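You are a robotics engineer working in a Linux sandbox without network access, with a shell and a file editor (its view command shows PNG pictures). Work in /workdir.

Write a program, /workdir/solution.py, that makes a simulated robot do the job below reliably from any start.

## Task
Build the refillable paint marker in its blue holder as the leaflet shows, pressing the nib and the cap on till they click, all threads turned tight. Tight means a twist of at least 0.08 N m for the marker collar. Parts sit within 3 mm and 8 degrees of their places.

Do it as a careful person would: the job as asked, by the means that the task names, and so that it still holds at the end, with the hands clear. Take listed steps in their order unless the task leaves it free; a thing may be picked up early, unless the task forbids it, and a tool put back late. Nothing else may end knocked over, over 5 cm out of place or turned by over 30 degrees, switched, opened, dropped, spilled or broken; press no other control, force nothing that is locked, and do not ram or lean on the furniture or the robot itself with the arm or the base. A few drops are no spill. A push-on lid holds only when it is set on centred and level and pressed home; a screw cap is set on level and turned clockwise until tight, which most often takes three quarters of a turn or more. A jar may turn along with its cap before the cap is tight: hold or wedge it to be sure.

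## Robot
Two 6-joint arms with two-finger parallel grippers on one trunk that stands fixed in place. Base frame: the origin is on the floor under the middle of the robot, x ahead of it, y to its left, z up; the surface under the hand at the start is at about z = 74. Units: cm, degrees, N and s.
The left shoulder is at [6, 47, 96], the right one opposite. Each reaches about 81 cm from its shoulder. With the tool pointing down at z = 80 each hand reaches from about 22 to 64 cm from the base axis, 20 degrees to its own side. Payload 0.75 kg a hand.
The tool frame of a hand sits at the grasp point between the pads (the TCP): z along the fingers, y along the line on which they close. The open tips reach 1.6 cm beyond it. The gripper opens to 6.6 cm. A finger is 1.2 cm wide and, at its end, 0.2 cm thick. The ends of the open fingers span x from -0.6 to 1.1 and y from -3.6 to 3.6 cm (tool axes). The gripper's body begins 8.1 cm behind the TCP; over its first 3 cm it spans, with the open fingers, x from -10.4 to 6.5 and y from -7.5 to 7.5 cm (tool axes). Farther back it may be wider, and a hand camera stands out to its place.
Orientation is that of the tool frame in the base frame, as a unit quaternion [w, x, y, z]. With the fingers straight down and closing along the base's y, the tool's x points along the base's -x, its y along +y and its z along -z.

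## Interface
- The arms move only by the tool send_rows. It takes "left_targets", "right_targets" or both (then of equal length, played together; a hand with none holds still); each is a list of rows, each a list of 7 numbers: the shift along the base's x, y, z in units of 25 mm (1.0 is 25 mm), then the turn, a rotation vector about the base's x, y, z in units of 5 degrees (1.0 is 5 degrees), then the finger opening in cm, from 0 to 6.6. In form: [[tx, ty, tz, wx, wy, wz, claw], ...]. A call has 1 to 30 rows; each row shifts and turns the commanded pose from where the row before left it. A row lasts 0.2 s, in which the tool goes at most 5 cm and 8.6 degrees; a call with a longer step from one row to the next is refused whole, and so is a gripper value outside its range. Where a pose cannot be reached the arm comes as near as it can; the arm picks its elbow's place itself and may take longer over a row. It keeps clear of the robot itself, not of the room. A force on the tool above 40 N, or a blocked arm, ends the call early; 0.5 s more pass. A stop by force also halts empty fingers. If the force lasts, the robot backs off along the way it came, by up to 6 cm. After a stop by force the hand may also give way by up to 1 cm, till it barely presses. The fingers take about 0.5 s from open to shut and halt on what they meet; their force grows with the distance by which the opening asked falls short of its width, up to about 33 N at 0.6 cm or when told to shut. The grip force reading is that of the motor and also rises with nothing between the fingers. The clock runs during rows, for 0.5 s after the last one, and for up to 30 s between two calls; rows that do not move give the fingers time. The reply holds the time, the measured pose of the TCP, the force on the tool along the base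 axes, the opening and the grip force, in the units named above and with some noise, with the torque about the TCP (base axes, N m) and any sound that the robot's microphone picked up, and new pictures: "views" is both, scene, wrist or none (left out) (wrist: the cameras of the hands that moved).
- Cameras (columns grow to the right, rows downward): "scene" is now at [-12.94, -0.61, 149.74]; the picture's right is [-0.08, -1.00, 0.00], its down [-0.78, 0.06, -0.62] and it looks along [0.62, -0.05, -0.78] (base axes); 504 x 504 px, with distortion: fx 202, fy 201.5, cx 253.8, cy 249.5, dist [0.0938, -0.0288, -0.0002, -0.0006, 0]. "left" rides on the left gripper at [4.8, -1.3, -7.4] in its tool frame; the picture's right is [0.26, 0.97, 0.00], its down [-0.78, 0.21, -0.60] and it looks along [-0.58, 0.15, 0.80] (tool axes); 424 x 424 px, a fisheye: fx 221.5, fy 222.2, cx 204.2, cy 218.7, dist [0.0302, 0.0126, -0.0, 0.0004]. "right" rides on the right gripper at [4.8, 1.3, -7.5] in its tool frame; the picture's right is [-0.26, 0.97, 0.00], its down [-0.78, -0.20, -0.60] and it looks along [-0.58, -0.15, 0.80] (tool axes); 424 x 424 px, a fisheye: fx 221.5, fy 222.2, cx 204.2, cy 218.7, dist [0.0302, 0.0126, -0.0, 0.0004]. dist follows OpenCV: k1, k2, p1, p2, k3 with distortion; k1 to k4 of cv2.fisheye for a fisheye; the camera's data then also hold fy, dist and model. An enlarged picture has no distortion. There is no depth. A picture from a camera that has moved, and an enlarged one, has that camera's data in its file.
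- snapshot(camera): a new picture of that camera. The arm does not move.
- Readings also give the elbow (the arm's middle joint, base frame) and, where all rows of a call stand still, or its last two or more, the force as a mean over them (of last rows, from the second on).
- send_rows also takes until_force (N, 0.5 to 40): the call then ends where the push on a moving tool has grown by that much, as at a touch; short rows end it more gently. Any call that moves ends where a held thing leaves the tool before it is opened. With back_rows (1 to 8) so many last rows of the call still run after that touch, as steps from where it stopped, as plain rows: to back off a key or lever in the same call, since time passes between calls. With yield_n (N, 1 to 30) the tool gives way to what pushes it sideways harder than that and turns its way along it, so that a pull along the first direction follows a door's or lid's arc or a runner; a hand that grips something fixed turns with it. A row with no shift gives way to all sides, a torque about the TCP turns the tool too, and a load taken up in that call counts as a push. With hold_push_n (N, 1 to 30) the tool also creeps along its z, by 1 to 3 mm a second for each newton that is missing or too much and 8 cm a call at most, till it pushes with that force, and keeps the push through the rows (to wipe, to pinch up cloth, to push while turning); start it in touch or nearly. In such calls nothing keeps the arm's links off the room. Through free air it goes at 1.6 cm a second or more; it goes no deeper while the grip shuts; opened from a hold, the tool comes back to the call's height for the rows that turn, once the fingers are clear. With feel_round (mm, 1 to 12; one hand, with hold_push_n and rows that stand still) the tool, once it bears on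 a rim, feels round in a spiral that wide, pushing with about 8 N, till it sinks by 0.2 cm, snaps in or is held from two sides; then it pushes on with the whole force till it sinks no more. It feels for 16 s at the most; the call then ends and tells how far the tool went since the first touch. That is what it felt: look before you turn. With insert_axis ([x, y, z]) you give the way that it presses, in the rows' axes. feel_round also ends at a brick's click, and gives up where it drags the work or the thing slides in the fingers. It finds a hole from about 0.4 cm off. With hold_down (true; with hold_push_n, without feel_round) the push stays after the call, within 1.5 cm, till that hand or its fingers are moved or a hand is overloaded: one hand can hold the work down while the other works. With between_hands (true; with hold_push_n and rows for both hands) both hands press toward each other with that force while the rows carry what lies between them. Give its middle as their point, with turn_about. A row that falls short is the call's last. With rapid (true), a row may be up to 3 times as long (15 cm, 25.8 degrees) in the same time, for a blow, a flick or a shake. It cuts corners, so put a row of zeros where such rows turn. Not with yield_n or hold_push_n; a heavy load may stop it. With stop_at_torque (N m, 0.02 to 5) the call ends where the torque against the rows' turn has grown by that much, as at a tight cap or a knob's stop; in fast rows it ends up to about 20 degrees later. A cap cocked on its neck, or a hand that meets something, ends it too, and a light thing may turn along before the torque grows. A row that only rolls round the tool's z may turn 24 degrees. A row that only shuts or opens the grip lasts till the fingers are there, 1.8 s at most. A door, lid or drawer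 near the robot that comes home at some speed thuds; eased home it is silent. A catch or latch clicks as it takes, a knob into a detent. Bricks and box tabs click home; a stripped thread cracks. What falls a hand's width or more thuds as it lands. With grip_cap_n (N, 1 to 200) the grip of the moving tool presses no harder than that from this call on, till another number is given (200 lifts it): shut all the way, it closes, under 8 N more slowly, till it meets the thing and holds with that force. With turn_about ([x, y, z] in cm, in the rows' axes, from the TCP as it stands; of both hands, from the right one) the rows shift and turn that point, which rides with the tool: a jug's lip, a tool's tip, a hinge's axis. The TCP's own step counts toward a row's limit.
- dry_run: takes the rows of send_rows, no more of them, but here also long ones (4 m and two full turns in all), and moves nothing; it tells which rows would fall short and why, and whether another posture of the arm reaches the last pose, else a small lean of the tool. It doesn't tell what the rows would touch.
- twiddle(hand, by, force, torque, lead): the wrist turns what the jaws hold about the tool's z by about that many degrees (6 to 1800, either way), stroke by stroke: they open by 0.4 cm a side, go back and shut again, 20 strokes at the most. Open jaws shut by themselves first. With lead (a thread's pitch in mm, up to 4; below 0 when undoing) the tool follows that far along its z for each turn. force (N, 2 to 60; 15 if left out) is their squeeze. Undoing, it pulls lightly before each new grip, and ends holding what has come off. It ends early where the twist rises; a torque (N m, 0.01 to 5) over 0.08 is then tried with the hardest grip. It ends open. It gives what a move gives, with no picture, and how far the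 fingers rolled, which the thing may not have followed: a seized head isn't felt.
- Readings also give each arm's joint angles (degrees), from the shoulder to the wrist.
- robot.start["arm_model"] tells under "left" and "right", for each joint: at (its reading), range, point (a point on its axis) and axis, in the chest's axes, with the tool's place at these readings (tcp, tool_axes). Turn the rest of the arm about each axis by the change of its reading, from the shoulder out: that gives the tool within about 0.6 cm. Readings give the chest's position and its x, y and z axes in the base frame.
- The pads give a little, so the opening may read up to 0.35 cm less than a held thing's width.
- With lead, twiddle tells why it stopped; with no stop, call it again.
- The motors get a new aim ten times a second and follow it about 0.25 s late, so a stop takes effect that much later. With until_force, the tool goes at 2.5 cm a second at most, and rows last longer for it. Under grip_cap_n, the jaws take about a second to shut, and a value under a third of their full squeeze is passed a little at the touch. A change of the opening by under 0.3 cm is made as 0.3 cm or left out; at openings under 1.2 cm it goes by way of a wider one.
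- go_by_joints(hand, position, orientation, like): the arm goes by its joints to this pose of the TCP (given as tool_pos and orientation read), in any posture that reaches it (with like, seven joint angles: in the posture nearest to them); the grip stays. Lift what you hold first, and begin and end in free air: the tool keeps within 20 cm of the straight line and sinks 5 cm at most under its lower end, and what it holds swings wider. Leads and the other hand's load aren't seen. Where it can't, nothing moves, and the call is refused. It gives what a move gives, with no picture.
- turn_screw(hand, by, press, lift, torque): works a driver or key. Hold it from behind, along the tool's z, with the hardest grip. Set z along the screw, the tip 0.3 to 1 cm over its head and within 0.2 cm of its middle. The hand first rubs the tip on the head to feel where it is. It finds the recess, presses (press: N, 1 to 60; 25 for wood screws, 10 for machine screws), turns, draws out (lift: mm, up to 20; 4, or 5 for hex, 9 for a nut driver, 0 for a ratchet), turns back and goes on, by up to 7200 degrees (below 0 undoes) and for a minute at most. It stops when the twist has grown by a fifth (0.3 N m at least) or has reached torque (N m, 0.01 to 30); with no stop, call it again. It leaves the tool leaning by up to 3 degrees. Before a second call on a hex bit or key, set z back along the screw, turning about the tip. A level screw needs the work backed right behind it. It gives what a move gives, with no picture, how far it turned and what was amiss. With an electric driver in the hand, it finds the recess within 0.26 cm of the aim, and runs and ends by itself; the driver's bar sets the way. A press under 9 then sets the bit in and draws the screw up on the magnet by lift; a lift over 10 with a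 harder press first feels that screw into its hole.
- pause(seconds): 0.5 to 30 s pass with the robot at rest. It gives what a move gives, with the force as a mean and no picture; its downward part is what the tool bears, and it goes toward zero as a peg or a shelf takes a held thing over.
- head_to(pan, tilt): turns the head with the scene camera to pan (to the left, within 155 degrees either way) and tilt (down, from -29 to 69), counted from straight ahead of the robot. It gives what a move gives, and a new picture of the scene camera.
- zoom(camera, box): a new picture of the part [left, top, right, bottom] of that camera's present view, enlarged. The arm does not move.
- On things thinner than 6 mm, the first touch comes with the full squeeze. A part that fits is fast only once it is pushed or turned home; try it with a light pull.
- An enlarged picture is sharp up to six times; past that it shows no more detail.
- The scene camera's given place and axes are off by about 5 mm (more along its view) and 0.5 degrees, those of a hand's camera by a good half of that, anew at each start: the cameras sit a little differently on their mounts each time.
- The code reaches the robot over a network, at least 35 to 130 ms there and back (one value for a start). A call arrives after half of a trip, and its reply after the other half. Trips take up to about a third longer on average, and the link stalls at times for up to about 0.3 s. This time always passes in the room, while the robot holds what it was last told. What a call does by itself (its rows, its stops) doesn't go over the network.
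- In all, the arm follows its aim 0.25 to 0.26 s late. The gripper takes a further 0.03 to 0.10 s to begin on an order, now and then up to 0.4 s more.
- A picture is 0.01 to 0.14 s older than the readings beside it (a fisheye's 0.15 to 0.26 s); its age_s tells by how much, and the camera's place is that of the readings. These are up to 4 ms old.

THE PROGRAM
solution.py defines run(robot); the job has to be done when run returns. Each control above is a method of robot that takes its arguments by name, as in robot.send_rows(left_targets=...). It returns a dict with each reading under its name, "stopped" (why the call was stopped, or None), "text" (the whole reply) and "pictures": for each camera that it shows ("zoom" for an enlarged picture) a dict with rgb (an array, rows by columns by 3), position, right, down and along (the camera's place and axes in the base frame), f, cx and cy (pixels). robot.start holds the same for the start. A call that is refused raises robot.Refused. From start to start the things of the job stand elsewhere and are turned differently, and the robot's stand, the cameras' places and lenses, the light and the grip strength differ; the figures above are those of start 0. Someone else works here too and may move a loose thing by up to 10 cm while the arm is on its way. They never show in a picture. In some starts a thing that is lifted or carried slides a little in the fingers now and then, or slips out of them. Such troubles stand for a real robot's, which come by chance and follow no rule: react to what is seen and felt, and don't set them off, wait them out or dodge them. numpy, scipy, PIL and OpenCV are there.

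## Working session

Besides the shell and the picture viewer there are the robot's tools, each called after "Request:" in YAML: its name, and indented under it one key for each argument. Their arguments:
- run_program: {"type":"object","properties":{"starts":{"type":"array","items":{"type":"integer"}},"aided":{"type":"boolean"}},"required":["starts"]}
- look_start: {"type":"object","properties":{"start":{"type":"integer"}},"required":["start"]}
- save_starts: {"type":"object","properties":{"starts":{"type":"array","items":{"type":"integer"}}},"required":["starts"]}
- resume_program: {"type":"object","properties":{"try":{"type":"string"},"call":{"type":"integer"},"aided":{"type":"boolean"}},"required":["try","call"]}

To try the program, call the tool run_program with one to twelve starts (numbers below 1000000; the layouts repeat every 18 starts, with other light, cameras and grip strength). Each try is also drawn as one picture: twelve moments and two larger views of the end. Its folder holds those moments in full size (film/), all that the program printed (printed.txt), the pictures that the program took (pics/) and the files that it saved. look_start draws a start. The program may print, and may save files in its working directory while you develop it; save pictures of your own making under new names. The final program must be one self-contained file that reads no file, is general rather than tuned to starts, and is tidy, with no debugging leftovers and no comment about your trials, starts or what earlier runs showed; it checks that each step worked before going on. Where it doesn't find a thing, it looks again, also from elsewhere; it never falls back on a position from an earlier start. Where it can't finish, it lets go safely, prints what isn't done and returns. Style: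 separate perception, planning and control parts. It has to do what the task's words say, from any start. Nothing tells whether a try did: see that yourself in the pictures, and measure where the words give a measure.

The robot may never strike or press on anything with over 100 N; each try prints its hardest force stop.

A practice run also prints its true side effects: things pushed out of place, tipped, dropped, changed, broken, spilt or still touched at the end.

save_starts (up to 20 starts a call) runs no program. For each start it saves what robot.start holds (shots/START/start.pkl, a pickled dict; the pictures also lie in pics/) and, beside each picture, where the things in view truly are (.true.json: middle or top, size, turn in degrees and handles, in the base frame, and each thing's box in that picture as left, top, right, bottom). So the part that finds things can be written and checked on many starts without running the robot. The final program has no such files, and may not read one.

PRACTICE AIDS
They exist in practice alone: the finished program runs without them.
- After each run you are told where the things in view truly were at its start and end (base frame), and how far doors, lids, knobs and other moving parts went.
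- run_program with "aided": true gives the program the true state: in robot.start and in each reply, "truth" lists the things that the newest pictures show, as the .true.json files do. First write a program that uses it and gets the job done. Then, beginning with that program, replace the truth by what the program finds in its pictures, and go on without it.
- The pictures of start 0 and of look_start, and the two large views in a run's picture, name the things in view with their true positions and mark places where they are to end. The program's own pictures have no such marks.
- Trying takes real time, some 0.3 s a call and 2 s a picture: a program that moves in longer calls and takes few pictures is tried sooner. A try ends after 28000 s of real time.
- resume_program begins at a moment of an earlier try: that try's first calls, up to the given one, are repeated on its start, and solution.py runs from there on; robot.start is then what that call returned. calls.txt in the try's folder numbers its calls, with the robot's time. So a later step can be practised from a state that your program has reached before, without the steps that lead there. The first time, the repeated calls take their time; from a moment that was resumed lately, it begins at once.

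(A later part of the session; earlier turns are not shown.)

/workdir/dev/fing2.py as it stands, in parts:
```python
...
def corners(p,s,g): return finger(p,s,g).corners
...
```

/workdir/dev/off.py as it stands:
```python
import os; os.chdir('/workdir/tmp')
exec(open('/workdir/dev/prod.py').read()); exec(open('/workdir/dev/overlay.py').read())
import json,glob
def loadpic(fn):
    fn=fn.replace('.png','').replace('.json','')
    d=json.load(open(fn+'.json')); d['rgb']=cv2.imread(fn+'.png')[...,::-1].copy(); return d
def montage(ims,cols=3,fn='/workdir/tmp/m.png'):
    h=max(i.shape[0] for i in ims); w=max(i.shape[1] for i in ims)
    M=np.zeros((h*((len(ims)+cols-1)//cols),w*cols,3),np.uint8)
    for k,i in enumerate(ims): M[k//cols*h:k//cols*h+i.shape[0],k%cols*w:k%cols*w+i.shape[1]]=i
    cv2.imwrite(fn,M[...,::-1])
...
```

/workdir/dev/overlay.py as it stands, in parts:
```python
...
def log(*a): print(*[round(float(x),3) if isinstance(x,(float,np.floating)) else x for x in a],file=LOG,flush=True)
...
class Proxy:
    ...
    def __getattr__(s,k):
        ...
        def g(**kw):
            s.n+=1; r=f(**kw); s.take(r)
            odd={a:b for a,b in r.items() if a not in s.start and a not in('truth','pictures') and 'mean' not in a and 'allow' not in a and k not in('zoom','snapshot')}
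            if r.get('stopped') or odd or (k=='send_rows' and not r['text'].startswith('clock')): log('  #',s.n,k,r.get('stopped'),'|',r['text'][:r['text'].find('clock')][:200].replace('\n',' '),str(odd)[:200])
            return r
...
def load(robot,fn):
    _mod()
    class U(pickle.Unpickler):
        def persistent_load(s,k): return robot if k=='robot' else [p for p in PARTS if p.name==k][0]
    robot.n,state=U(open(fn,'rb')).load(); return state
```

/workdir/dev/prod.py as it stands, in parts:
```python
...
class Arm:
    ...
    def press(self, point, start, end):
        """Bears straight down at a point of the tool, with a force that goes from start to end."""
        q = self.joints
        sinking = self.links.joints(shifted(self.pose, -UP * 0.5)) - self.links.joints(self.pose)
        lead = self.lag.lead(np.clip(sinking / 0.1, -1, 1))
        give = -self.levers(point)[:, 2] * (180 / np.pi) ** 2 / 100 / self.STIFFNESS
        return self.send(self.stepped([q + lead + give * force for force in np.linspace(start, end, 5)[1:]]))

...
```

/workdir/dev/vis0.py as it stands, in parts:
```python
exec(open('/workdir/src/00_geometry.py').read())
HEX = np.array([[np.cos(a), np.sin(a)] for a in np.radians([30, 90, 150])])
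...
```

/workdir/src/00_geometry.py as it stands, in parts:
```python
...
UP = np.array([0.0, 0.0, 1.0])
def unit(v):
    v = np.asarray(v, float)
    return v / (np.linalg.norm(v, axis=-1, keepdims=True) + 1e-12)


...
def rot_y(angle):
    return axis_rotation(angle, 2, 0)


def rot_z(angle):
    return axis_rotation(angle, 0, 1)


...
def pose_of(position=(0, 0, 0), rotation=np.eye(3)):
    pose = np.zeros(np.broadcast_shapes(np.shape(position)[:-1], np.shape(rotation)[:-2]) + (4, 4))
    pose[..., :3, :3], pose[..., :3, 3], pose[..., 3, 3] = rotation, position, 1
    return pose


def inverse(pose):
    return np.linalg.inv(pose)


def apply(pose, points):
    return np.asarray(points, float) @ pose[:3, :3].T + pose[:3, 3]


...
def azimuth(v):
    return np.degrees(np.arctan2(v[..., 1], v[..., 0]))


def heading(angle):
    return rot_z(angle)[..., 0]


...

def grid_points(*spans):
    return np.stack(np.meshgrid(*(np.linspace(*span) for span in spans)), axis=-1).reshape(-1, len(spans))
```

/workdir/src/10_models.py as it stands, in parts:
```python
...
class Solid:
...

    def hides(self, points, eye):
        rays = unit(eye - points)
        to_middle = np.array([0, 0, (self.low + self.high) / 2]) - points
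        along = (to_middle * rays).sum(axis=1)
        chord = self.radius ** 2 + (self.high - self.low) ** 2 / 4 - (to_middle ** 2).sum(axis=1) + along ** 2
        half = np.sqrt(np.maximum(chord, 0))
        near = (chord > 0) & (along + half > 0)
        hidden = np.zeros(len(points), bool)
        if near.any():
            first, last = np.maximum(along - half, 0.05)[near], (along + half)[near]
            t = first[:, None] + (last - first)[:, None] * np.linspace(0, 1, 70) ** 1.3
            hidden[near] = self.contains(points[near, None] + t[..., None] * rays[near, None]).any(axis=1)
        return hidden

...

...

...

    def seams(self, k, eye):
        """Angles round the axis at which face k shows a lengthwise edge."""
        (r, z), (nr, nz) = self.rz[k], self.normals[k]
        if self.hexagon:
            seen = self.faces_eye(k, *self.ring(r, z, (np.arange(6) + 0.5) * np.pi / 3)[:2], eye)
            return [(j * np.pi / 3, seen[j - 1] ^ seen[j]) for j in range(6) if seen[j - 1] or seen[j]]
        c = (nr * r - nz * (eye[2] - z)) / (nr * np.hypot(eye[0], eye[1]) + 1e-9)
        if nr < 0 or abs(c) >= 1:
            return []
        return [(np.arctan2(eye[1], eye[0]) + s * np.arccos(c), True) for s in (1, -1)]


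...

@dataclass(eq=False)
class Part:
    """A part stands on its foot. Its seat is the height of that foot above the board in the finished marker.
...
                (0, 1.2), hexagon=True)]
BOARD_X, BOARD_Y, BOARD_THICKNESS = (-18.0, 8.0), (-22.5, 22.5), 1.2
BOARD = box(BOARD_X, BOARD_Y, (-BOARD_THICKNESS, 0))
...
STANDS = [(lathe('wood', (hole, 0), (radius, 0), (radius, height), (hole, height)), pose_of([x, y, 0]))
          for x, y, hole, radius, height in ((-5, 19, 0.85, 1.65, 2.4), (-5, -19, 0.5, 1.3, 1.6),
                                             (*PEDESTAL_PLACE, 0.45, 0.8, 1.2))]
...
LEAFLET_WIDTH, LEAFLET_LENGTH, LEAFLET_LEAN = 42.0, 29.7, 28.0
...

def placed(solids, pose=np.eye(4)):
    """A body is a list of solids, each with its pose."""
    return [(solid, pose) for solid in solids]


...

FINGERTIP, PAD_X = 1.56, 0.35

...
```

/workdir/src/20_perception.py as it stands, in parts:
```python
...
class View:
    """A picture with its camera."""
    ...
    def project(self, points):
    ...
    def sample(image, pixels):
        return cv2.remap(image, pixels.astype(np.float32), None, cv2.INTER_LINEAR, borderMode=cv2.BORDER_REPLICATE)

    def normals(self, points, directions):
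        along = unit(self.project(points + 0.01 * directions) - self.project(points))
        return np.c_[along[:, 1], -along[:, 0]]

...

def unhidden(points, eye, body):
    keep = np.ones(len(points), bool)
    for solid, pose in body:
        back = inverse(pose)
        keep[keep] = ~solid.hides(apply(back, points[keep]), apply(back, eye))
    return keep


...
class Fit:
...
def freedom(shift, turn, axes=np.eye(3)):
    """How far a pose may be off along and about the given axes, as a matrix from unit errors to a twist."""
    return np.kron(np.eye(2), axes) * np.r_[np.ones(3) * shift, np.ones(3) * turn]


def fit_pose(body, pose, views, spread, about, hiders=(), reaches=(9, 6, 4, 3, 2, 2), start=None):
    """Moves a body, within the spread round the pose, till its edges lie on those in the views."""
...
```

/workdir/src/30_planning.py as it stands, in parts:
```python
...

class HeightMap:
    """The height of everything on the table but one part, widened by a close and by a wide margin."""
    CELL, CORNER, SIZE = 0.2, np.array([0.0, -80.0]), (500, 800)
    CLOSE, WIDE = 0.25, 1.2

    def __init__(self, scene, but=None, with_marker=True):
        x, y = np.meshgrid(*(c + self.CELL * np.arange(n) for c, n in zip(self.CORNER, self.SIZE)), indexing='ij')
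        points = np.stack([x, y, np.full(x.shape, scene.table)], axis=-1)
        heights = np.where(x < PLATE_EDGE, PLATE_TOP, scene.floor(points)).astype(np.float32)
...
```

```bash
cd /workdir
python3 - <<'E'
s=open('dev/overlay.py').read()
s=s.replace("and 'mean' not in a and k!='zoom'}","and 'mean' not in a and 'allow' not in a and k not in('zoom','snapshot')}")
open('dev/overlay.py','w').write(s)
s=open('src/10_models.py').read()
a=s.index('    def seams(self')
s=s[:a]+'''    def skin(self, eye, spacing):
        """Points on the faces turned to the eye, and their colours."""
        points, colours = [], []
        for k, (start, end) in enumerate(zip(self.rz, np.roll(self.rz, -1, axis=0))):
            rows = max(1, int(self.lengths[k] / spacing + 0.5)) * (self.lengths[k] > 0.11)
            for row in range(rows):
                r, z = start + (end - start) * (row + 0.5) / rows
                count = int(2 * np.pi * r / spacing)
                ring, out, _ = self.ring(r, z, (np.arange(count) + row / 2) * 2 * np.pi / max(count, 1))
                square = (unit(eye - ring) * (out * self.normals[k, 0] + UP * self.normals[k, 1])).sum(axis=1) > 0.4
                points.append(ring[square])
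                colours += [self.colours[k]] * square.sum()
        return np.concatenate(points), np.array(colours)

    def hull_points(self):
        angles = np.arange(18) * np.pi / 9
        return np.concatenate([self.ring(r, z, angles)[0] for r, z in self.rz])

'''+s[a:]
s=s.replace('''    def hides(self, points, eye):
        depth = points''','''    def hull_points(self):
        return np.concatenate([np.linspace(*self.corners[ends], 8) for ends, _, _ in self.creases])

    def hides(self, points, eye):
        depth = points''')
open('src/10_models.py','w').write(s)
E
cat > src/25_survey.py <<'E'


# ======================================================================
# Perception: finding the things on the table
# ======================================================================

def log_colours(rgb):
    return np.log(np.asarray(rgb, np.float32) + 6)


def rough_holder(view, table):
    """The holder's rough pose: a blue disc at its place on a wood-coloured board."""
    colours = log_colours(cv2.GaussianBlur(view.rgb, (0, 0), 1.0))
    warmth = colours[..., 0] - colours[..., 2]
    places = grid_points((26, 64, 39), (-35, 35, 71), (table + BOARD_THICKNESS,) * 2 + (1,))

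    def mean_warmth(points, yaw):
        return view.sample(warmth, view.project(places[:, None] + points @ rot_z(yaw).T)).mean(axis=1)

    circle = heading(np.arange(0, 360, 30.0))
    disc = mean_warmth(np.r_[circle * 2, circle * 4] + UP * 1.6, 0)
    rim = np.array([(x, y, 0) for x, y in grid_points((-12, 6.5, 5), (-21, 21, 2))]
                   + [(6.5, y, 0) for y in (-16, -11, 11, 16)])
    beyond = rim + np.where(np.abs(rim[:, 1:2]) > 20, [0, 3, 0] * np.sign(rim), [3.5, 0, 0])
    yaws = np.arange(-30, 31, 5.0)
    score = np.array([mean_warmth(circle * 8 * [0.9, 1, 0] - [1, 0, 0], yaw) - disc
                      + mean_warmth(rim, yaw) - mean_warmth(beyond, yaw) for yaw in yaws])
    turn, place = np.unravel_index(score.argmax(), score.shape)
    return pose_of(places[place], rot_z(yaws[turn]))


def fit_board(views, rough):
    """Fits holder and board. Gives their pose set level, and the change of the cameras' poses that goes with it."""
    body = placed(HOLDER + [BOARD]) + STANDS
    spread, about = freedom(1.0, [0.6, 0.6, 3]), rough[:3, 3]
    fit = fit_pose(body, rough, views[:1], spread, about, reaches=(5, 4, 3, 2))
    fit = fit_pose(body, rough, views[1:], spread, about, reaches=(10, 7, 5, 3, 2, 2), start=fit.pose)
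    level = pose_of(fit.pose[:3, 3], rot_z(azimuth(fit.pose[:3, 0])))
    return Fit(level, fit.match), level @ inverse(fit.pose)


def find_leaflet(view, holder):
    """The leaflet's pose: a bright sheet that stands on the darker table behind the board."""
    table = holder[2, 3] - BOARD_THICKNESS
    light = log_colours(cv2.GaussianBlur(view.rgb, (0, 0), 0.7))[..., 2]
    places = apply(holder, grid_points((9, 38, 59), (-20, 20, 81), (-BOARD_THICKNESS,) * 2 + (1,)))
    half = LEAFLET_WIDTH / 2
    inside, outside = (np.r_[grid_points((0, 0, 1), (-half + 1, half - 1, 14), (d, d, 1)),
                             grid_points((0, 0, 1), (d - half, half - d, 2), (1, 13, 5))] for d in (0.5, -0.9))
    best = (0.15, None)
    for yaw in np.arange(-30, 31, 1.5):
        rotation = holder[:3, :3] @ rot_z(yaw) @ rot_y(LEAFLET_LEAN)
        within, without = (view.sample(light, view.project(places[:, None] + p @ rotation.T)) for p in (inside, outside))
        score = np.clip(within - without, -0.1, 0.5).mean(axis=1)
        if score.max() > best[0]:
            best = (score.max(), pose_of(np.r_[places[score.argmax(), :2], table], rotation))
    return best[1]


def outline_mask(view, body, grow=0):
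    """The pixels that a body covers."""
    mask = np.zeros((view.size,) * 2, np.uint8)
    for solid, pose in body:
        points = apply(pose, solid.hull_points())
        points = points[unit(points - view.eye) @ view.pose[:3, 2] > 0.1]
        if len(points) > 2:
            cv2.fillConvexPoly(mask, cv2.convexHull(np.clip(view.project(points), -4e3, 4e3).round().astype(np.int32)), 1)
    return cv2.dilate(mask, cv2.getStructuringElement(cv2.MORPH_ELLIPSE, (2 * grow + 1,) * 2)) > 0
E
python3 - <<'E'
s=open('/workdir/src/30_planning.py').read()
g='''def grid_points(*spans):
    return np.stack(np.meshgrid(*(np.linspace(*span) for span in spans)), axis=-1).reshape(-1, len(spans))
'''
s=s.replace(g+'\n\n','')
a=s.index('@dataclass\nclass Scene'); b=s.index('class HeightMap')
scene=s[a:b]; s=s[:a]+s[b:]
open('/workdir/src/30_planning.py','w').write(s)
open('/workdir/src/00_geometry.py','a').write('\n\n'+g)
m=open('/workdir/src/10_models.py').read()
p=open('/workdir/src/20_perception.py').read()
a=p.index('def placed('); b=p.index('def unhidden')
helpers=p[a:b]; open('/workdir/src/20_perception.py','w').write(p[:a]+p[b:])
a=m.index('FINGERTIP, PAD_X')
m=m[:a].rstrip('\n')+'\n\n\n'+helpers+scene+m[a:]
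open('/workdir/src/10_models.py','w').write(m)
E
python3 build.py
cat >> dev/off.py <<'E'
def true_pose(t,part):
    c=np.array(t['centre']); return c,t['tilt'],t['yaw']
def dataset():
    for fn in sorted(glob.glob('/workdir/runs/00[89]_start*/rec.pkl'),key=lambda f:int(f.split('start')[1].split('/')[0])):
        R=pickle.load(open(fn,'rb')); n=int(fn.split('start')[1].split('/')[0])
        yield n,{t['name'].split()[-1]:t for t in R[0][1]['truth']},[View(R[1][1]['pictures']['scene'])]+[View(r['pictures']['zoom']) for t,r in R[2:]]
E
cat > tmp/a.py <<'E'
exec(open('/workdir/dev/off.py').read())
out=[]
for n,T,V in dataset():
    t0=time.time(); rough=rough_holder(V[0],74); f,fix=fit_board(V,rough)
    for v in V: v.pose=fix@v.pose
    L=find_leaflet(V[0],f.pose); true=np.array(T['holder']['centre'])-[0,0,1.9]; off=f.pose[:3,3]-true
    t=T['leaflet']; R=rot_z(t['yaw']+90); Lt=np.r_[t['centre'][:2],74]-R[:,0]*9.65
    wood=[np.median(v.sample(v.rgb,(lambda u:u[v.within(u)])(v.project(apply(f.pose,grid_points((-12,6,10),(-21,21,20),(0,0,1)))))[None])[0],axis=0) for v in V]
    print(n,'rough',rough[:2,3]-true[:2],'fit',off,round(azimuth(f.pose[:3,0]),1),round(f.match,2),'leaf',(L[:3,3]-off-Lt)[:2],round(azimuth(L[:3,2])-t['yaw']-90,1),np.array(wood).astype(int).tolist(),round(time.time()-t0,1))
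    out.append((n,f.pose,fix,L))
pickle.dump(out,open('boards.pkl','wb'))
E
python3 tmp/a.py
```

```text
0 rough [-0.5  0.5] fit [ 0.22  0.83 -0.72] 0.0 0.83 leaf [0.45 0.13] -0.5 [[155, 126, 93], [160, 133, 96], [156, 127, 94], [157, 126, 91]] 1.7Traceback (most recent call last):
  File "/workdir/tmp/a.py", line 7, in <module>
    t=T['leaflet']; R=rot_z(t['yaw']+90); Lt=np.r_[t['centre'][:2],74]-R[:,0]*9.65
      ~^^^^^^^^^^^
KeyError: 'leaflet'
```

```bash
cd /workdir; wc -l src/*.py dev/*.py; cat build.py
```

```text
   113 src/00_geometry.py
   339 src/10_models.py
   217 src/20_perception.py
    68 src/25_survey.py
   109 src/30_planning.py
   184 src/40_control.py
    64 dev/bundle.py
    33 dev/e1.py
    17 dev/e2.py
    83 dev/e3.py
    23 dev/e3b.py
    19 dev/e4.py
    19 dev/fing.py
    43 dev/fing2.py
    28 dev/kin.py
    53 dev/lib0.py
    17 dev/off.py
    45 dev/overlay.py
  1030 dev/prod.py
    57 dev/shape.py
    29 dev/t1.py
    16 dev/t2.py
    22 dev/t3.py
   266 dev/vis0.py
  2894 total
import sys,glob
text=''.join(open(f).read() for f in sorted(glob.glob('/workdir/src/*.py')))
open('/workdir/dev/prod.py','w').write(text)
if len(sys.argv)>1: text+='\n'+open('/workdir/dev/overlay.py').read()+'\n'+''.join(open(f).read() for f in sys.argv[1:])
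open('/workdir/solution.py','w').write(text)
```

```bash
cd /workdir; cat src/00_geometry.py src/10_models.py
```

```text
"""Builds the refillable paint marker in its holder.

Parts of this file: geometry, models, perception, planning, control, the job.
Units are cm, degrees, N and s. A pose is a 4 x 4 matrix.
"""
from dataclasses import dataclass, field

import cv2
import numpy as np
from scipy.optimize import least_squares
from scipy.spatial import ConvexHull
from scipy.spatial.transform import Rotation

# ======================================================================
# Geometry
# ======================================================================

UP = np.array([0.0, 0.0, 1.0])


def unit(v):
    v = np.asarray(v, float)
    return v / (np.linalg.norm(v, axis=-1, keepdims=True) + 1e-12)


def axis_rotation(angle, i, j):
    """The turn that takes axis i toward axis j; an array of angles gives an array of matrices."""
    angle = np.radians(angle)
    matrix = np.zeros(np.shape(angle) + (3, 3)) + np.eye(3)
    matrix[..., i, i] = matrix[..., j, j] = np.cos(angle)
    matrix[..., j, i], matrix[..., i, j] = np.sin(angle), -np.sin(angle)
    return matrix


def rot_y(angle):
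    return axis_rotation(angle, 2, 0)


def rot_z(angle):
    return axis_rotation(angle, 0, 1)


def from_rotvec(vector):
    return cv2.Rodrigues(np.radians(np.asarray(vector, float)))[0]


def to_rotvec(matrix):
    return np.degrees(Rotation.from_matrix(matrix).as_rotvec())


def pose_of(position=(0, 0, 0), rotation=np.eye(3)):
    pose = np.zeros(np.broadcast_shapes(np.shape(position)[:-1], np.shape(rotation)[:-2]) + (4, 4))
    pose[..., :3, :3], pose[..., :3, 3], pose[..., 3, 3] = rotation, position, 1
    return pose


def inverse(pose):
    return np.linalg.inv(pose)


def apply(pose, points):
    return np.asarray(points, float) @ pose[:3, :3].T + pose[:3, 3]


def shifted(pose, shift):
    return pose_of(pose[..., :3, 3] + shift, pose[..., :3, :3])


def turned(pose, rotation, about):
    return pose_of(about - rotation @ about, rotation) @ pose


def moved(pose, twist, about):
    """The pose turned about a point and shifted; the twist is the shift followed by the rotation vector."""
    return shifted(turned(pose, from_rotvec(twist[3:]), about), twist[:3])


def twist_between(start, end):
    return np.r_[end[:3, 3] - start[:3, 3], to_rotvec(end[:3, :3] @ start[:3, :3].T)]


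def raised(pose, height):
    """The pose moved along its own z."""
    return shifted(pose, pose[..., :3, 2] * height)


def angle_between(a, b):
    return float(np.degrees(np.arccos(np.clip(unit(a) @ unit(b), -1, 1))))


def aligning(a, b):
    """The smallest rotation that takes direction a to direction b."""
    return from_rotvec(unit(np.cross(a, b)) * angle_between(a, b))


def azimuth(v):
    return np.degrees(np.arctan2(v[..., 1], v[..., 0]))


def heading(angle):
    return rot_z(angle)[..., 0]


def wrapped(angle, period=360.0):
    return (angle + period / 2) % period - period / 2


def flat_distance(a, b):
    return float(np.hypot(a[0] - b[0], a[1] - b[1]))


def grid_points(*spans):
    return np.stack(np.meshgrid(*(np.linspace(*span) for span in spans)), axis=-1).reshape(-1, len(spans))


# ======================================================================
# Models: shapes of the things and of the robot
# ======================================================================

class Solid:
    """A round or six-sided solid about the z axis.

    Its profile runs from the foot outward, up and inward again. Each point of it is
    (radius, height, whether an edge shows there, colour of the face that follows)."""
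    CELL = 0.02
    FLATS = heading(np.array([30.0, 90.0, 150.0]))[:, :2]

    def __init__(self, profile, hexagon=False):
        self.hexagon = hexagon
        self.rz = np.array([p[:2] for p in profile], float)
        self.marked = [p[2] for p in profile]
        self.colours = [p[3] for p in profile]
        step = np.roll(self.rz, -1, axis=0) - self.rz
        self.lengths = np.linalg.norm(step, axis=1)
        self.normals = unit(np.c_[step[:, 1], -step[:, 0]])
        self.low, self.high = self.rz[:, 1].min(), self.rz[:, 1].max()
        self.radius = self.rz[:, 0].max() * (1.155 if hexagon else 1)
        cells = np.round((self.rz - [0, self.low]) / self.CELL).astype(np.int32) + [0, 2]
        grid = np.zeros(cells.max(axis=0)[::-1] + 4, np.uint8)
        cv2.fillPoly(grid, [cells], 1)
        self.grid = cv2.erode(grid, np.ones((3, 3), np.uint8)) > 0

    def contains(self, points):
        flat = points[..., :2]
        r = np.abs(flat @ self.FLATS.T).max(axis=-1) if self.hexagon else np.hypot(flat[..., 0], flat[..., 1])
        column = np.minimum(r / self.CELL + 0.5, self.grid.shape[1] - 1).astype(int)
        row = np.clip((points[..., 2] - self.low) / self.CELL + 2.5, 0, self.grid.shape[0] - 1).astype(int)
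        return self.grid[row, column]

    def hides(self, points, eye):
        rays = unit(eye - points)
        to_middle = np.array([0, 0, (self.low + self.high) / 2]) - points
        along = (to_middle * rays).sum(axis=1)
        chord = self.radius ** 2 + (self.high - self.low) ** 2 / 4 - (to_middle ** 2).sum(axis=1) + along ** 2
        half = np.sqrt(np.maximum(chord, 0))
        near = (chord > 0) & (along + half > 0)
        hidden = np.zeros(len(points), bool)
        if near.any():
            first, last = np.maximum(along - half, 0.05)[near], (along + half)[near]
            t = first[:, None] + (last - first)[:, None] * np.linspace(0, 1, 70) ** 1.3
            hidden[near] = self.contains(points[near, None] + t[..., None] * rays[near, None]).any(axis=1)
        return hidden

    def ring(self, r, z, angles):
        """Points round the solid, with the outward and the running direction at each."""
        facing = np.floor(angles / (np.pi / 3)) * np.pi / 3 + np.pi / 6 if self.hexagon else angles
        out = np.stack([np.cos(facing), np.sin(facing), 0 * facing], axis=1)
        run = np.stack([-out[:, 1], out[:, 0], 0 * facing], axis=1)
        return out * r + run * (r * np.tan(angles - facing))[:, None] + UP * z, out, run

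    def faces_eye(self, k, points, out, eye):
        return ((eye - points) * (out * self.normals[k, 0] + UP * self.normals[k, 1])).sum(axis=1) > 0

    def edges(self, eye, spacing):
        """Points and directions of the edges turned to the eye, and whether each lies on an outline."""
        found = []
        for k, (r, z) in enumerate(self.rz):
            if r > 0:
                count = 6 * max(2, int(r * 1.05 / spacing))
                points, out, run = self.ring(r, z, (np.arange(count) + 0.5) * 2 * np.pi / count)
                before, after = (self.faces_eye(j, points, out, eye) for j in (k - 1, k))
                keep = (before | after) if self.marked[k] else (before ^ after)
                found.append((points[keep], run[keep], (before ^ after)[keep]))
            r2, z2 = self.rz[(k + 1) % len(self.rz)]
            count = int(self.lengths[k] / spacing + 0.5)
            if self.normals[k, 0] == 0 or r + r2 == 0 or count == 0:
                continue
            for angle, outline in self.seams(k, eye):
                ends = [self.ring(a, b, np.array([angle]))[0][0] for a, b in ((r, z), (r2, z2))]
                points = ends[0] + np.outer((np.arange(count) + 0.5) / count, ends[1] - ends[0])
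                found.append((points, np.tile(unit(ends[1] - ends[0]), (count, 1)), np.full(count, outline)))
        return [np.concatenate(x) for x in zip(*found)]

    def skin(self, eye, spacing):
        """Points on the faces turned to the eye, and their colours."""
        points, colours = [], []
        for k, (start, end) in enumerate(zip(self.rz, np.roll(self.rz, -1, axis=0))):
            rows = max(1, int(self.lengths[k] / spacing + 0.5)) * (self.lengths[k] > 0.11)
            for row in range(rows):
                r, z = start + (end - start) * (row + 0.5) / rows
                count = int(2 * np.pi * r / spacing)
                ring, out, _ = self.ring(r, z, (np.arange(count) + row / 2) * 2 * np.pi / max(count, 1))
                square = (unit(eye - ring) * (out * self.normals[k, 0] + UP * self.normals[k, 1])).sum(axis=1) > 0.4
                points.append(ring[square])
                colours += [self.colours[k]] * square.sum()
        return np.concatenate(points), np.array(colours)

    def hull_points(self):
        angles = np.arange(18) * np.pi / 9
        return np.concatenate([self.ring(r, z, angles)[0] for r, z in self.rz])

    def seams(self, k, eye):
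        """Angles round the axis at which face k shows a lengthwise edge."""
        (r, z), (nr, nz) = self.rz[k], self.normals[k]
        if self.hexagon:
            seen = self.faces_eye(k, *self.ring(r, z, (np.arange(6) + 0.5) * np.pi / 3)[:2], eye)
            return [(j * np.pi / 3, seen[j - 1] ^ seen[j]) for j in range(6) if seen[j - 1] or seen[j]]
        c = (nr * r - nz * (eye[2] - z)) / (nr * np.hypot(eye[0], eye[1]) + 1e-9)
        if nr < 0 or abs(c) >= 1:
            return []
        return [(np.arctan2(eye[1], eye[0]) + s * np.arccos(c), True) for s in (1, -1)]


class Block:
    """A convex body given by its corners."""

    def __init__(self, corners):
        self.corners = np.array(corners, float)
        hull = ConvexHull(self.corners)
        self.planes = hull.equations
        self.creases = [(np.intersect1d(hull.simplices[i], hull.simplices[j]), i, j)
                        for i, near in enumerate(hull.neighbors) for j in near
                        if i < j and self.planes[i, :3] @ self.planes[j, :3] < 0.99]

    def hull_points(self):
        return np.concatenate([np.linspace(*self.corners[ends], 8) for ends, _, _ in self.creases])

    def hides(self, points, eye):
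        depth = points @ self.planes[:, :3].T + self.planes[:, 3] + 0.01
        rate = (eye - points) @ self.planes[:, :3].T
        t = -depth / np.where(np.abs(rate) < 1e-9, 1e-9, rate)
        return np.where(rate < 0, t, 0).max(axis=1) < np.where(rate >= 0, t, 1).min(axis=1)

    def edges(self, eye, spacing):
        seen = self.planes[:, :3] @ eye + self.planes[:, 3] > 0
        found = []
        for ends, i, j in self.creases:
            a, b = self.corners[ends]
            count = int(np.clip(np.linalg.norm(b - a) / spacing, 1, 80))
            if seen[i] or seen[j]:
                found.append((a + np.outer((np.arange(count) + 0.5) / count, b - a),
                              np.tile(unit(b - a), (count, 1)), np.full(count, seen[i] ^ seen[j])))
        return [np.concatenate(x) for x in zip(*found)]


def box(xs, ys, zs):
    return Block([(x, y, z) for x in xs for y in ys for z in zs])


def lathe(colour, *profile, hexagon=False):
    """A solid from points (radius, height), each with, if need be, SMOOTH and another colour from there on."""
    points = []
    for r, z, *more in profile:
        colour = next((m for m in more if m != SMOOTH), colour)
        points.append((r, z, SMOOTH not in more, colour))
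    return Solid(points, hexagon)


SMOOTH = 'smooth'


@dataclass(eq=False)
class Part:
    """A part stands on its foot. Its seat is the height of that foot above the board in the finished marker.

    A grip is (height on the part, how far the fingertips reach past that point)."""
    name: str
    solids: list
    seat: float
    grips: list
    width: float
    squeeze: float = 200

    def __post_init__(self):
        self.height = max(s.high for s in self.solids)
        self.radius = max(s.rz[:, 0].max() for s in self.solids)

    def middle(self, pose):
        return apply(pose, UP * self.height / 2)


BARREL = Part('barrel', [
    lathe('black', (0, 0), (1.40, 0), (1.40, 2.38), (0, 2.38), hexagon=True),
    lathe('black', (0, 1), (1.385, 1), (1.385, 3.2, 'pink'), (1.385, 3.4, 'black'), (1.385, 7.38, 'pink'),
          (1.385, 7.8, 'black'), (1.385, 8.45), (1.04, 8.5, SMOOTH), (1.04, 9.9, SMOOTH), (0.9, 9.9),
          (0.9, 2, SMOOTH), (0, 2))], seat=1.59, grips=[(7.0, 0.8), (7.0, 0.3)], width=2.77)
BALL = Part('ball', [lathe('steel', *[(0.6 * np.sin(a) * (0.1 < a < 3.1), 0.6 - 0.6 * np.cos(a), SMOOTH)
                                      for a in np.linspace(0, np.pi, 17)])],
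            seat=1.9, grips=[(0.6, 0.22)], width=1.2, squeeze=10)
VALVE = Part('valve', [
    lathe('white', (0, 0), (0.5, 0), (0.79, 0.61, SMOOTH), (0.79, 2.2, SMOOTH), (1.01, 2.2), (1.01, 2.9, SMOOTH),
          (0.9, 3.0, SMOOTH), (0.295, 3.0, 'blue'), (0.295, 3.87, SMOOTH), (0.19, 4.0, SMOOTH), (0, 4.0))],
    seat=9.29, grips=[(2.6, 0.3)], width=2.02)
RING = Part('foam ring', [lathe('yellow', (0.365, 0), (0.75, 0), (0.75, 0.9), (0.445, 0.9), (0.365, 0.82))],
            seat=12.29, grips=[(0.55, 0.25)], width=1.5, squeeze=3)
COLLAR = Part('collar', [
    lathe('grey', (1.1, 0), (1.42, 0), (1.42, 1.58), (1.255, 1.6, SMOOTH), (1.255, 3.19), (0.98, 3.19),
          (0.98, 4.5), (0.615, 4.5), (0.51, 4.4), (0.51, 3.0, SMOOTH), (1.1, 2.8, SMOOTH))],
    seat=10.15, grips=[(1.0, 0.55), (1.0, 0.25)], width=2.84)
NIB = Part('nib', [lathe('felt', (0, 0), (0.39, 0), (0.48, 0.1, SMOOTH), (0.48, 2.63, SMOOTH),
                         (0.375, 3.07, SMOOTH), (0.15, 3.3, SMOOTH), (0, 3.3))],
           seat=13.29, grips=[(2.1, 0.4), (2.1, 0.15)], width=0.96)
CAP = Part('cap', [lathe('pink', (1.3, 0), (1.51, 0), (1.51, 5.42), (1.35, 5.6), (0, 5.6), (0, 5.3),
                         (1.3, 5.3, SMOOTH))], seat=11.62, grips=[(3.8, 0.8), (3.8, 0.3)], width=3.02)
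PARTS = [BARREL, BALL, VALVE, RING, COLLAR, NIB, CAP]

# The holder's frame has its origin on the board, x away from the robot and z up.
HOLDER = [lathe('navy', (0, 0), (5.21, 0), (5.21, 1.38, SMOOTH), (5.05, 1.6, SMOOTH), (0, 1.6)),
          lathe('navy', (0, 1), (1.83, 1, SMOOTH), (1.83, 1.61), (1.83, 3.82), (1.46, 3.82), (1.46, 1.2, SMOOTH),
                (0, 1.2), hexagon=True)]
BOARD_X, BOARD_Y, BOARD_THICKNESS = (-18.0, 8.0), (-22.5, 22.5), 1.2
BOARD = box(BOARD_X, BOARD_Y, (-BOARD_THICKNESS, 0))
PEDESTAL_PLACE, PEDESTAL_SEAT = (-12.0, 14.0), 1.0
STANDS = [(lathe('wood', (hole, 0), (radius, 0), (radius, height), (hole, height)), pose_of([x, y, 0]))
          for x, y, hole, radius, height in ((-5, 19, 0.85, 1.65, 2.4), (-5, -19, 0.5, 1.3, 1.6),
                                             (*PEDESTAL_PLACE, 0.45, 0.8, 1.2))]

# The leaflet's frame has its origin in the middle of its lower edge, y along that edge and z up the sheet.
LEAFLET_WIDTH, LEAFLET_LENGTH, LEAFLET_LEAN = 42.0, 29.7, 28.0
LEAFLET = box((0, 0.2), (-LEAFLET_WIDTH / 2, LEAFLET_WIDTH / 2), (0, LEAFLET_LENGTH))

PLATE_EDGE, PLATE_TOP = 19.5, 84.0


def placed(solids, pose=np.eye(4)):
    """A body is a list of solids, each with its pose."""
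    return [(solid, pose) for solid in solids]


def carried(body, pose):
    return [(solid, pose @ own) for solid, own in body]


@dataclass
class Scene:
    """What is known of the things on the table. Loose parts have poses in the room, fitted ones in the holder."""
    holder: np.ndarray
    leaflet: np.ndarray = None
    loose: dict = field(default_factory=dict)
    fitted: dict = field(default_factory=dict)

    @property
    def table(self):
        return self.holder[2, 3] - BOARD_THICKNESS

    def on_board(self, points, inset=0.0):
        local = apply(inverse(self.holder), points)
        return ((local[..., 0] > BOARD_X[0] + inset) & (local[..., 0] < BOARD_X[1] - inset)
                & (local[..., 1] > BOARD_Y[0] + inset) & (local[..., 1] < BOARD_Y[1] - inset))

    def floor(self, points):
        return self.table + BOARD_THICKNESS * self.on_board(points)

    def marker(self):
        """The holder with what has been built in it, in the holder's frame."""
        return placed(HOLDER) + [pair for part, pose in self.fitted.items() for pair in placed(part.solids, pose)]

    def loose_bodies(self, but=None):
        return [pair for part, pose in self.loose.items() if part is not but for pair in placed(part.solids, pose)]

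    def seat(self, part):
        return raised(self.holder, part.seat)


FINGERTIP, PAD_X = 1.56, 0.35


def finger(side, opening, back=-3.5, margin=0.0):
    """One finger in the tool frame, from its tip to the given z."""
    tip = [(PAD_X + s * (0.494 + margin), y, FINGERTIP + margin) for s in (-1, 1) for y in (-margin, 0.188 + margin)]
    root = [(PAD_X + s * (w + margin), y, -3.5) for s in (-1, 1)
            for w, y in ((2.305, 0.504 - margin), (1.514, 2.364 + margin))]
    tip, root = np.array(tip), np.array(root)
    root = tip + (root - tip) * (FINGERTIP - back) / (FINGERTIP + 3.5)
    return Block((np.r_[tip, root] + [0, opening / 2, 0]) * [1, side, 1])


class Linkage:
    """The links of one arm, and how its joint readings map to the true pose of the tool.

    Joints are taken in the order waist, shoulder, elbow, forearm roll, wrist pitch, tool roll."""
    UPPER_ARM, FOREARM, HAND = np.array([5.955, 0, 30.0]), 30.0, 19.97
    ERROR_SPREAD = np.r_[[3.0] * 6, [1.0] * 3, [0.3] * 2, [1.0] * 2, [0.08] * 3, [0.3] * 3]

    def __init__(self, shoulder):
        self.shoulder = np.array(shoulder, float)
        self.sightings = []
        self.set_errors(np.zeros(len(self.ERROR_SPREAD)))

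    def set_errors(self, errors):
        self.errors = errors
        self.base = moved(np.eye(4), np.r_[errors[6:11], 0], self.shoulder)
        self.flange = moved(np.eye(4), errors[13:], np.zeros(3))

    def nominal_pose(self, q):
        upper = rot_z(q[..., 0]) @ rot_y(q[..., 1])
        fore = upper @ rot_y(q[..., 2])
        tool = fore @ rot_z(q[..., 3]) @ rot_y(q[..., 4]) @ rot_z(q[..., 5])
        return pose_of(self.shoulder + upper @ self.UPPER_ARM + fore[..., 2] * self.FOREARM
                       + tool[..., 2] * self.HAND, tool)

    def nominal_joints(self, pose):
        """Joints with the elbow up and the wrist bent forward; a pose out of reach gives a straight elbow."""
        wrist = pose[..., :3, 3] - pose[..., :3, 2] * self.HAND - self.shoulder
        out, up = np.hypot(wrist[..., 0], wrist[..., 1]), wrist[..., 2]
        upper, crank = np.linalg.norm(self.UPPER_ARM), np.arctan2(self.UPPER_ARM[0], self.UPPER_ARM[2])
        bend = np.arccos(np.clip((out ** 2 + up ** 2 - upper ** 2 - self.FOREARM ** 2)
                                 / (2 * upper * self.FOREARM), -1, 1))
        lean = np.arctan2(out, up) - np.arctan2(self.FOREARM * np.sin(bend), upper + self.FOREARM * np.cos(bend))
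        waist, shoulder, elbow = azimuth(wrist), np.degrees(lean - crank), np.degrees(bend + crank)
        hand = rot_y(-shoulder - elbow) @ rot_z(-waist) @ pose[..., :3, :3]
        return np.stack([waist, shoulder, elbow, azimuth(hand[..., 2]),
                         np.degrees(np.arccos(np.clip(hand[..., 2, 2], -1, 1))),
                         np.degrees(np.arctan2(hand[..., 2, 1], -hand[..., 2, 0]))], axis=-1)

    def offsets(self, q):
        upper, fore = np.sin(np.radians(q[..., 1])), np.sin(np.radians(q[..., 1] + q[..., 2]))
        offsets = np.zeros(q.shape) + self.errors[:6]
        offsets[..., 1] += self.errors[11] * (upper + 0.6 * fore)
        offsets[..., 2] += self.errors[12] * fore
        return offsets

    def pose(self, q):
        return self.base @ self.nominal_pose(q + self.offsets(q)) @ self.flange

    def joints(self, pose):
        true = self.nominal_joints(inverse(self.base) @ pose @ inverse(self.flange))
        return true - self.offsets(true - self.offsets(true))

    def learn(self, q, seen):
        """Takes in that the tool was seen at this pose while the joints read q."""
        self.sightings.append((q, seen))
        readings, poses = (np.array(x) for x in zip(*self.sightings))

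        def misfit(errors):
            self.set_errors(errors)
            model = self.pose(readings)
            turn = to_rotvec(model[:, :3, :3] @ poses[:, :3, :3].transpose(0, 2, 1))
            miss = np.c_[(model - poses)[:, :3, 3] / 0.1, turn / 0.25]
            return np.r_[miss.ravel() / (1 + (miss.ravel() / 3) ** 2) ** 0.25, errors / self.ERROR_SPREAD]

        self.set_errors(least_squares(misfit, self.errors, x_scale=self.ERROR_SPREAD, max_nfev=30).x)
```

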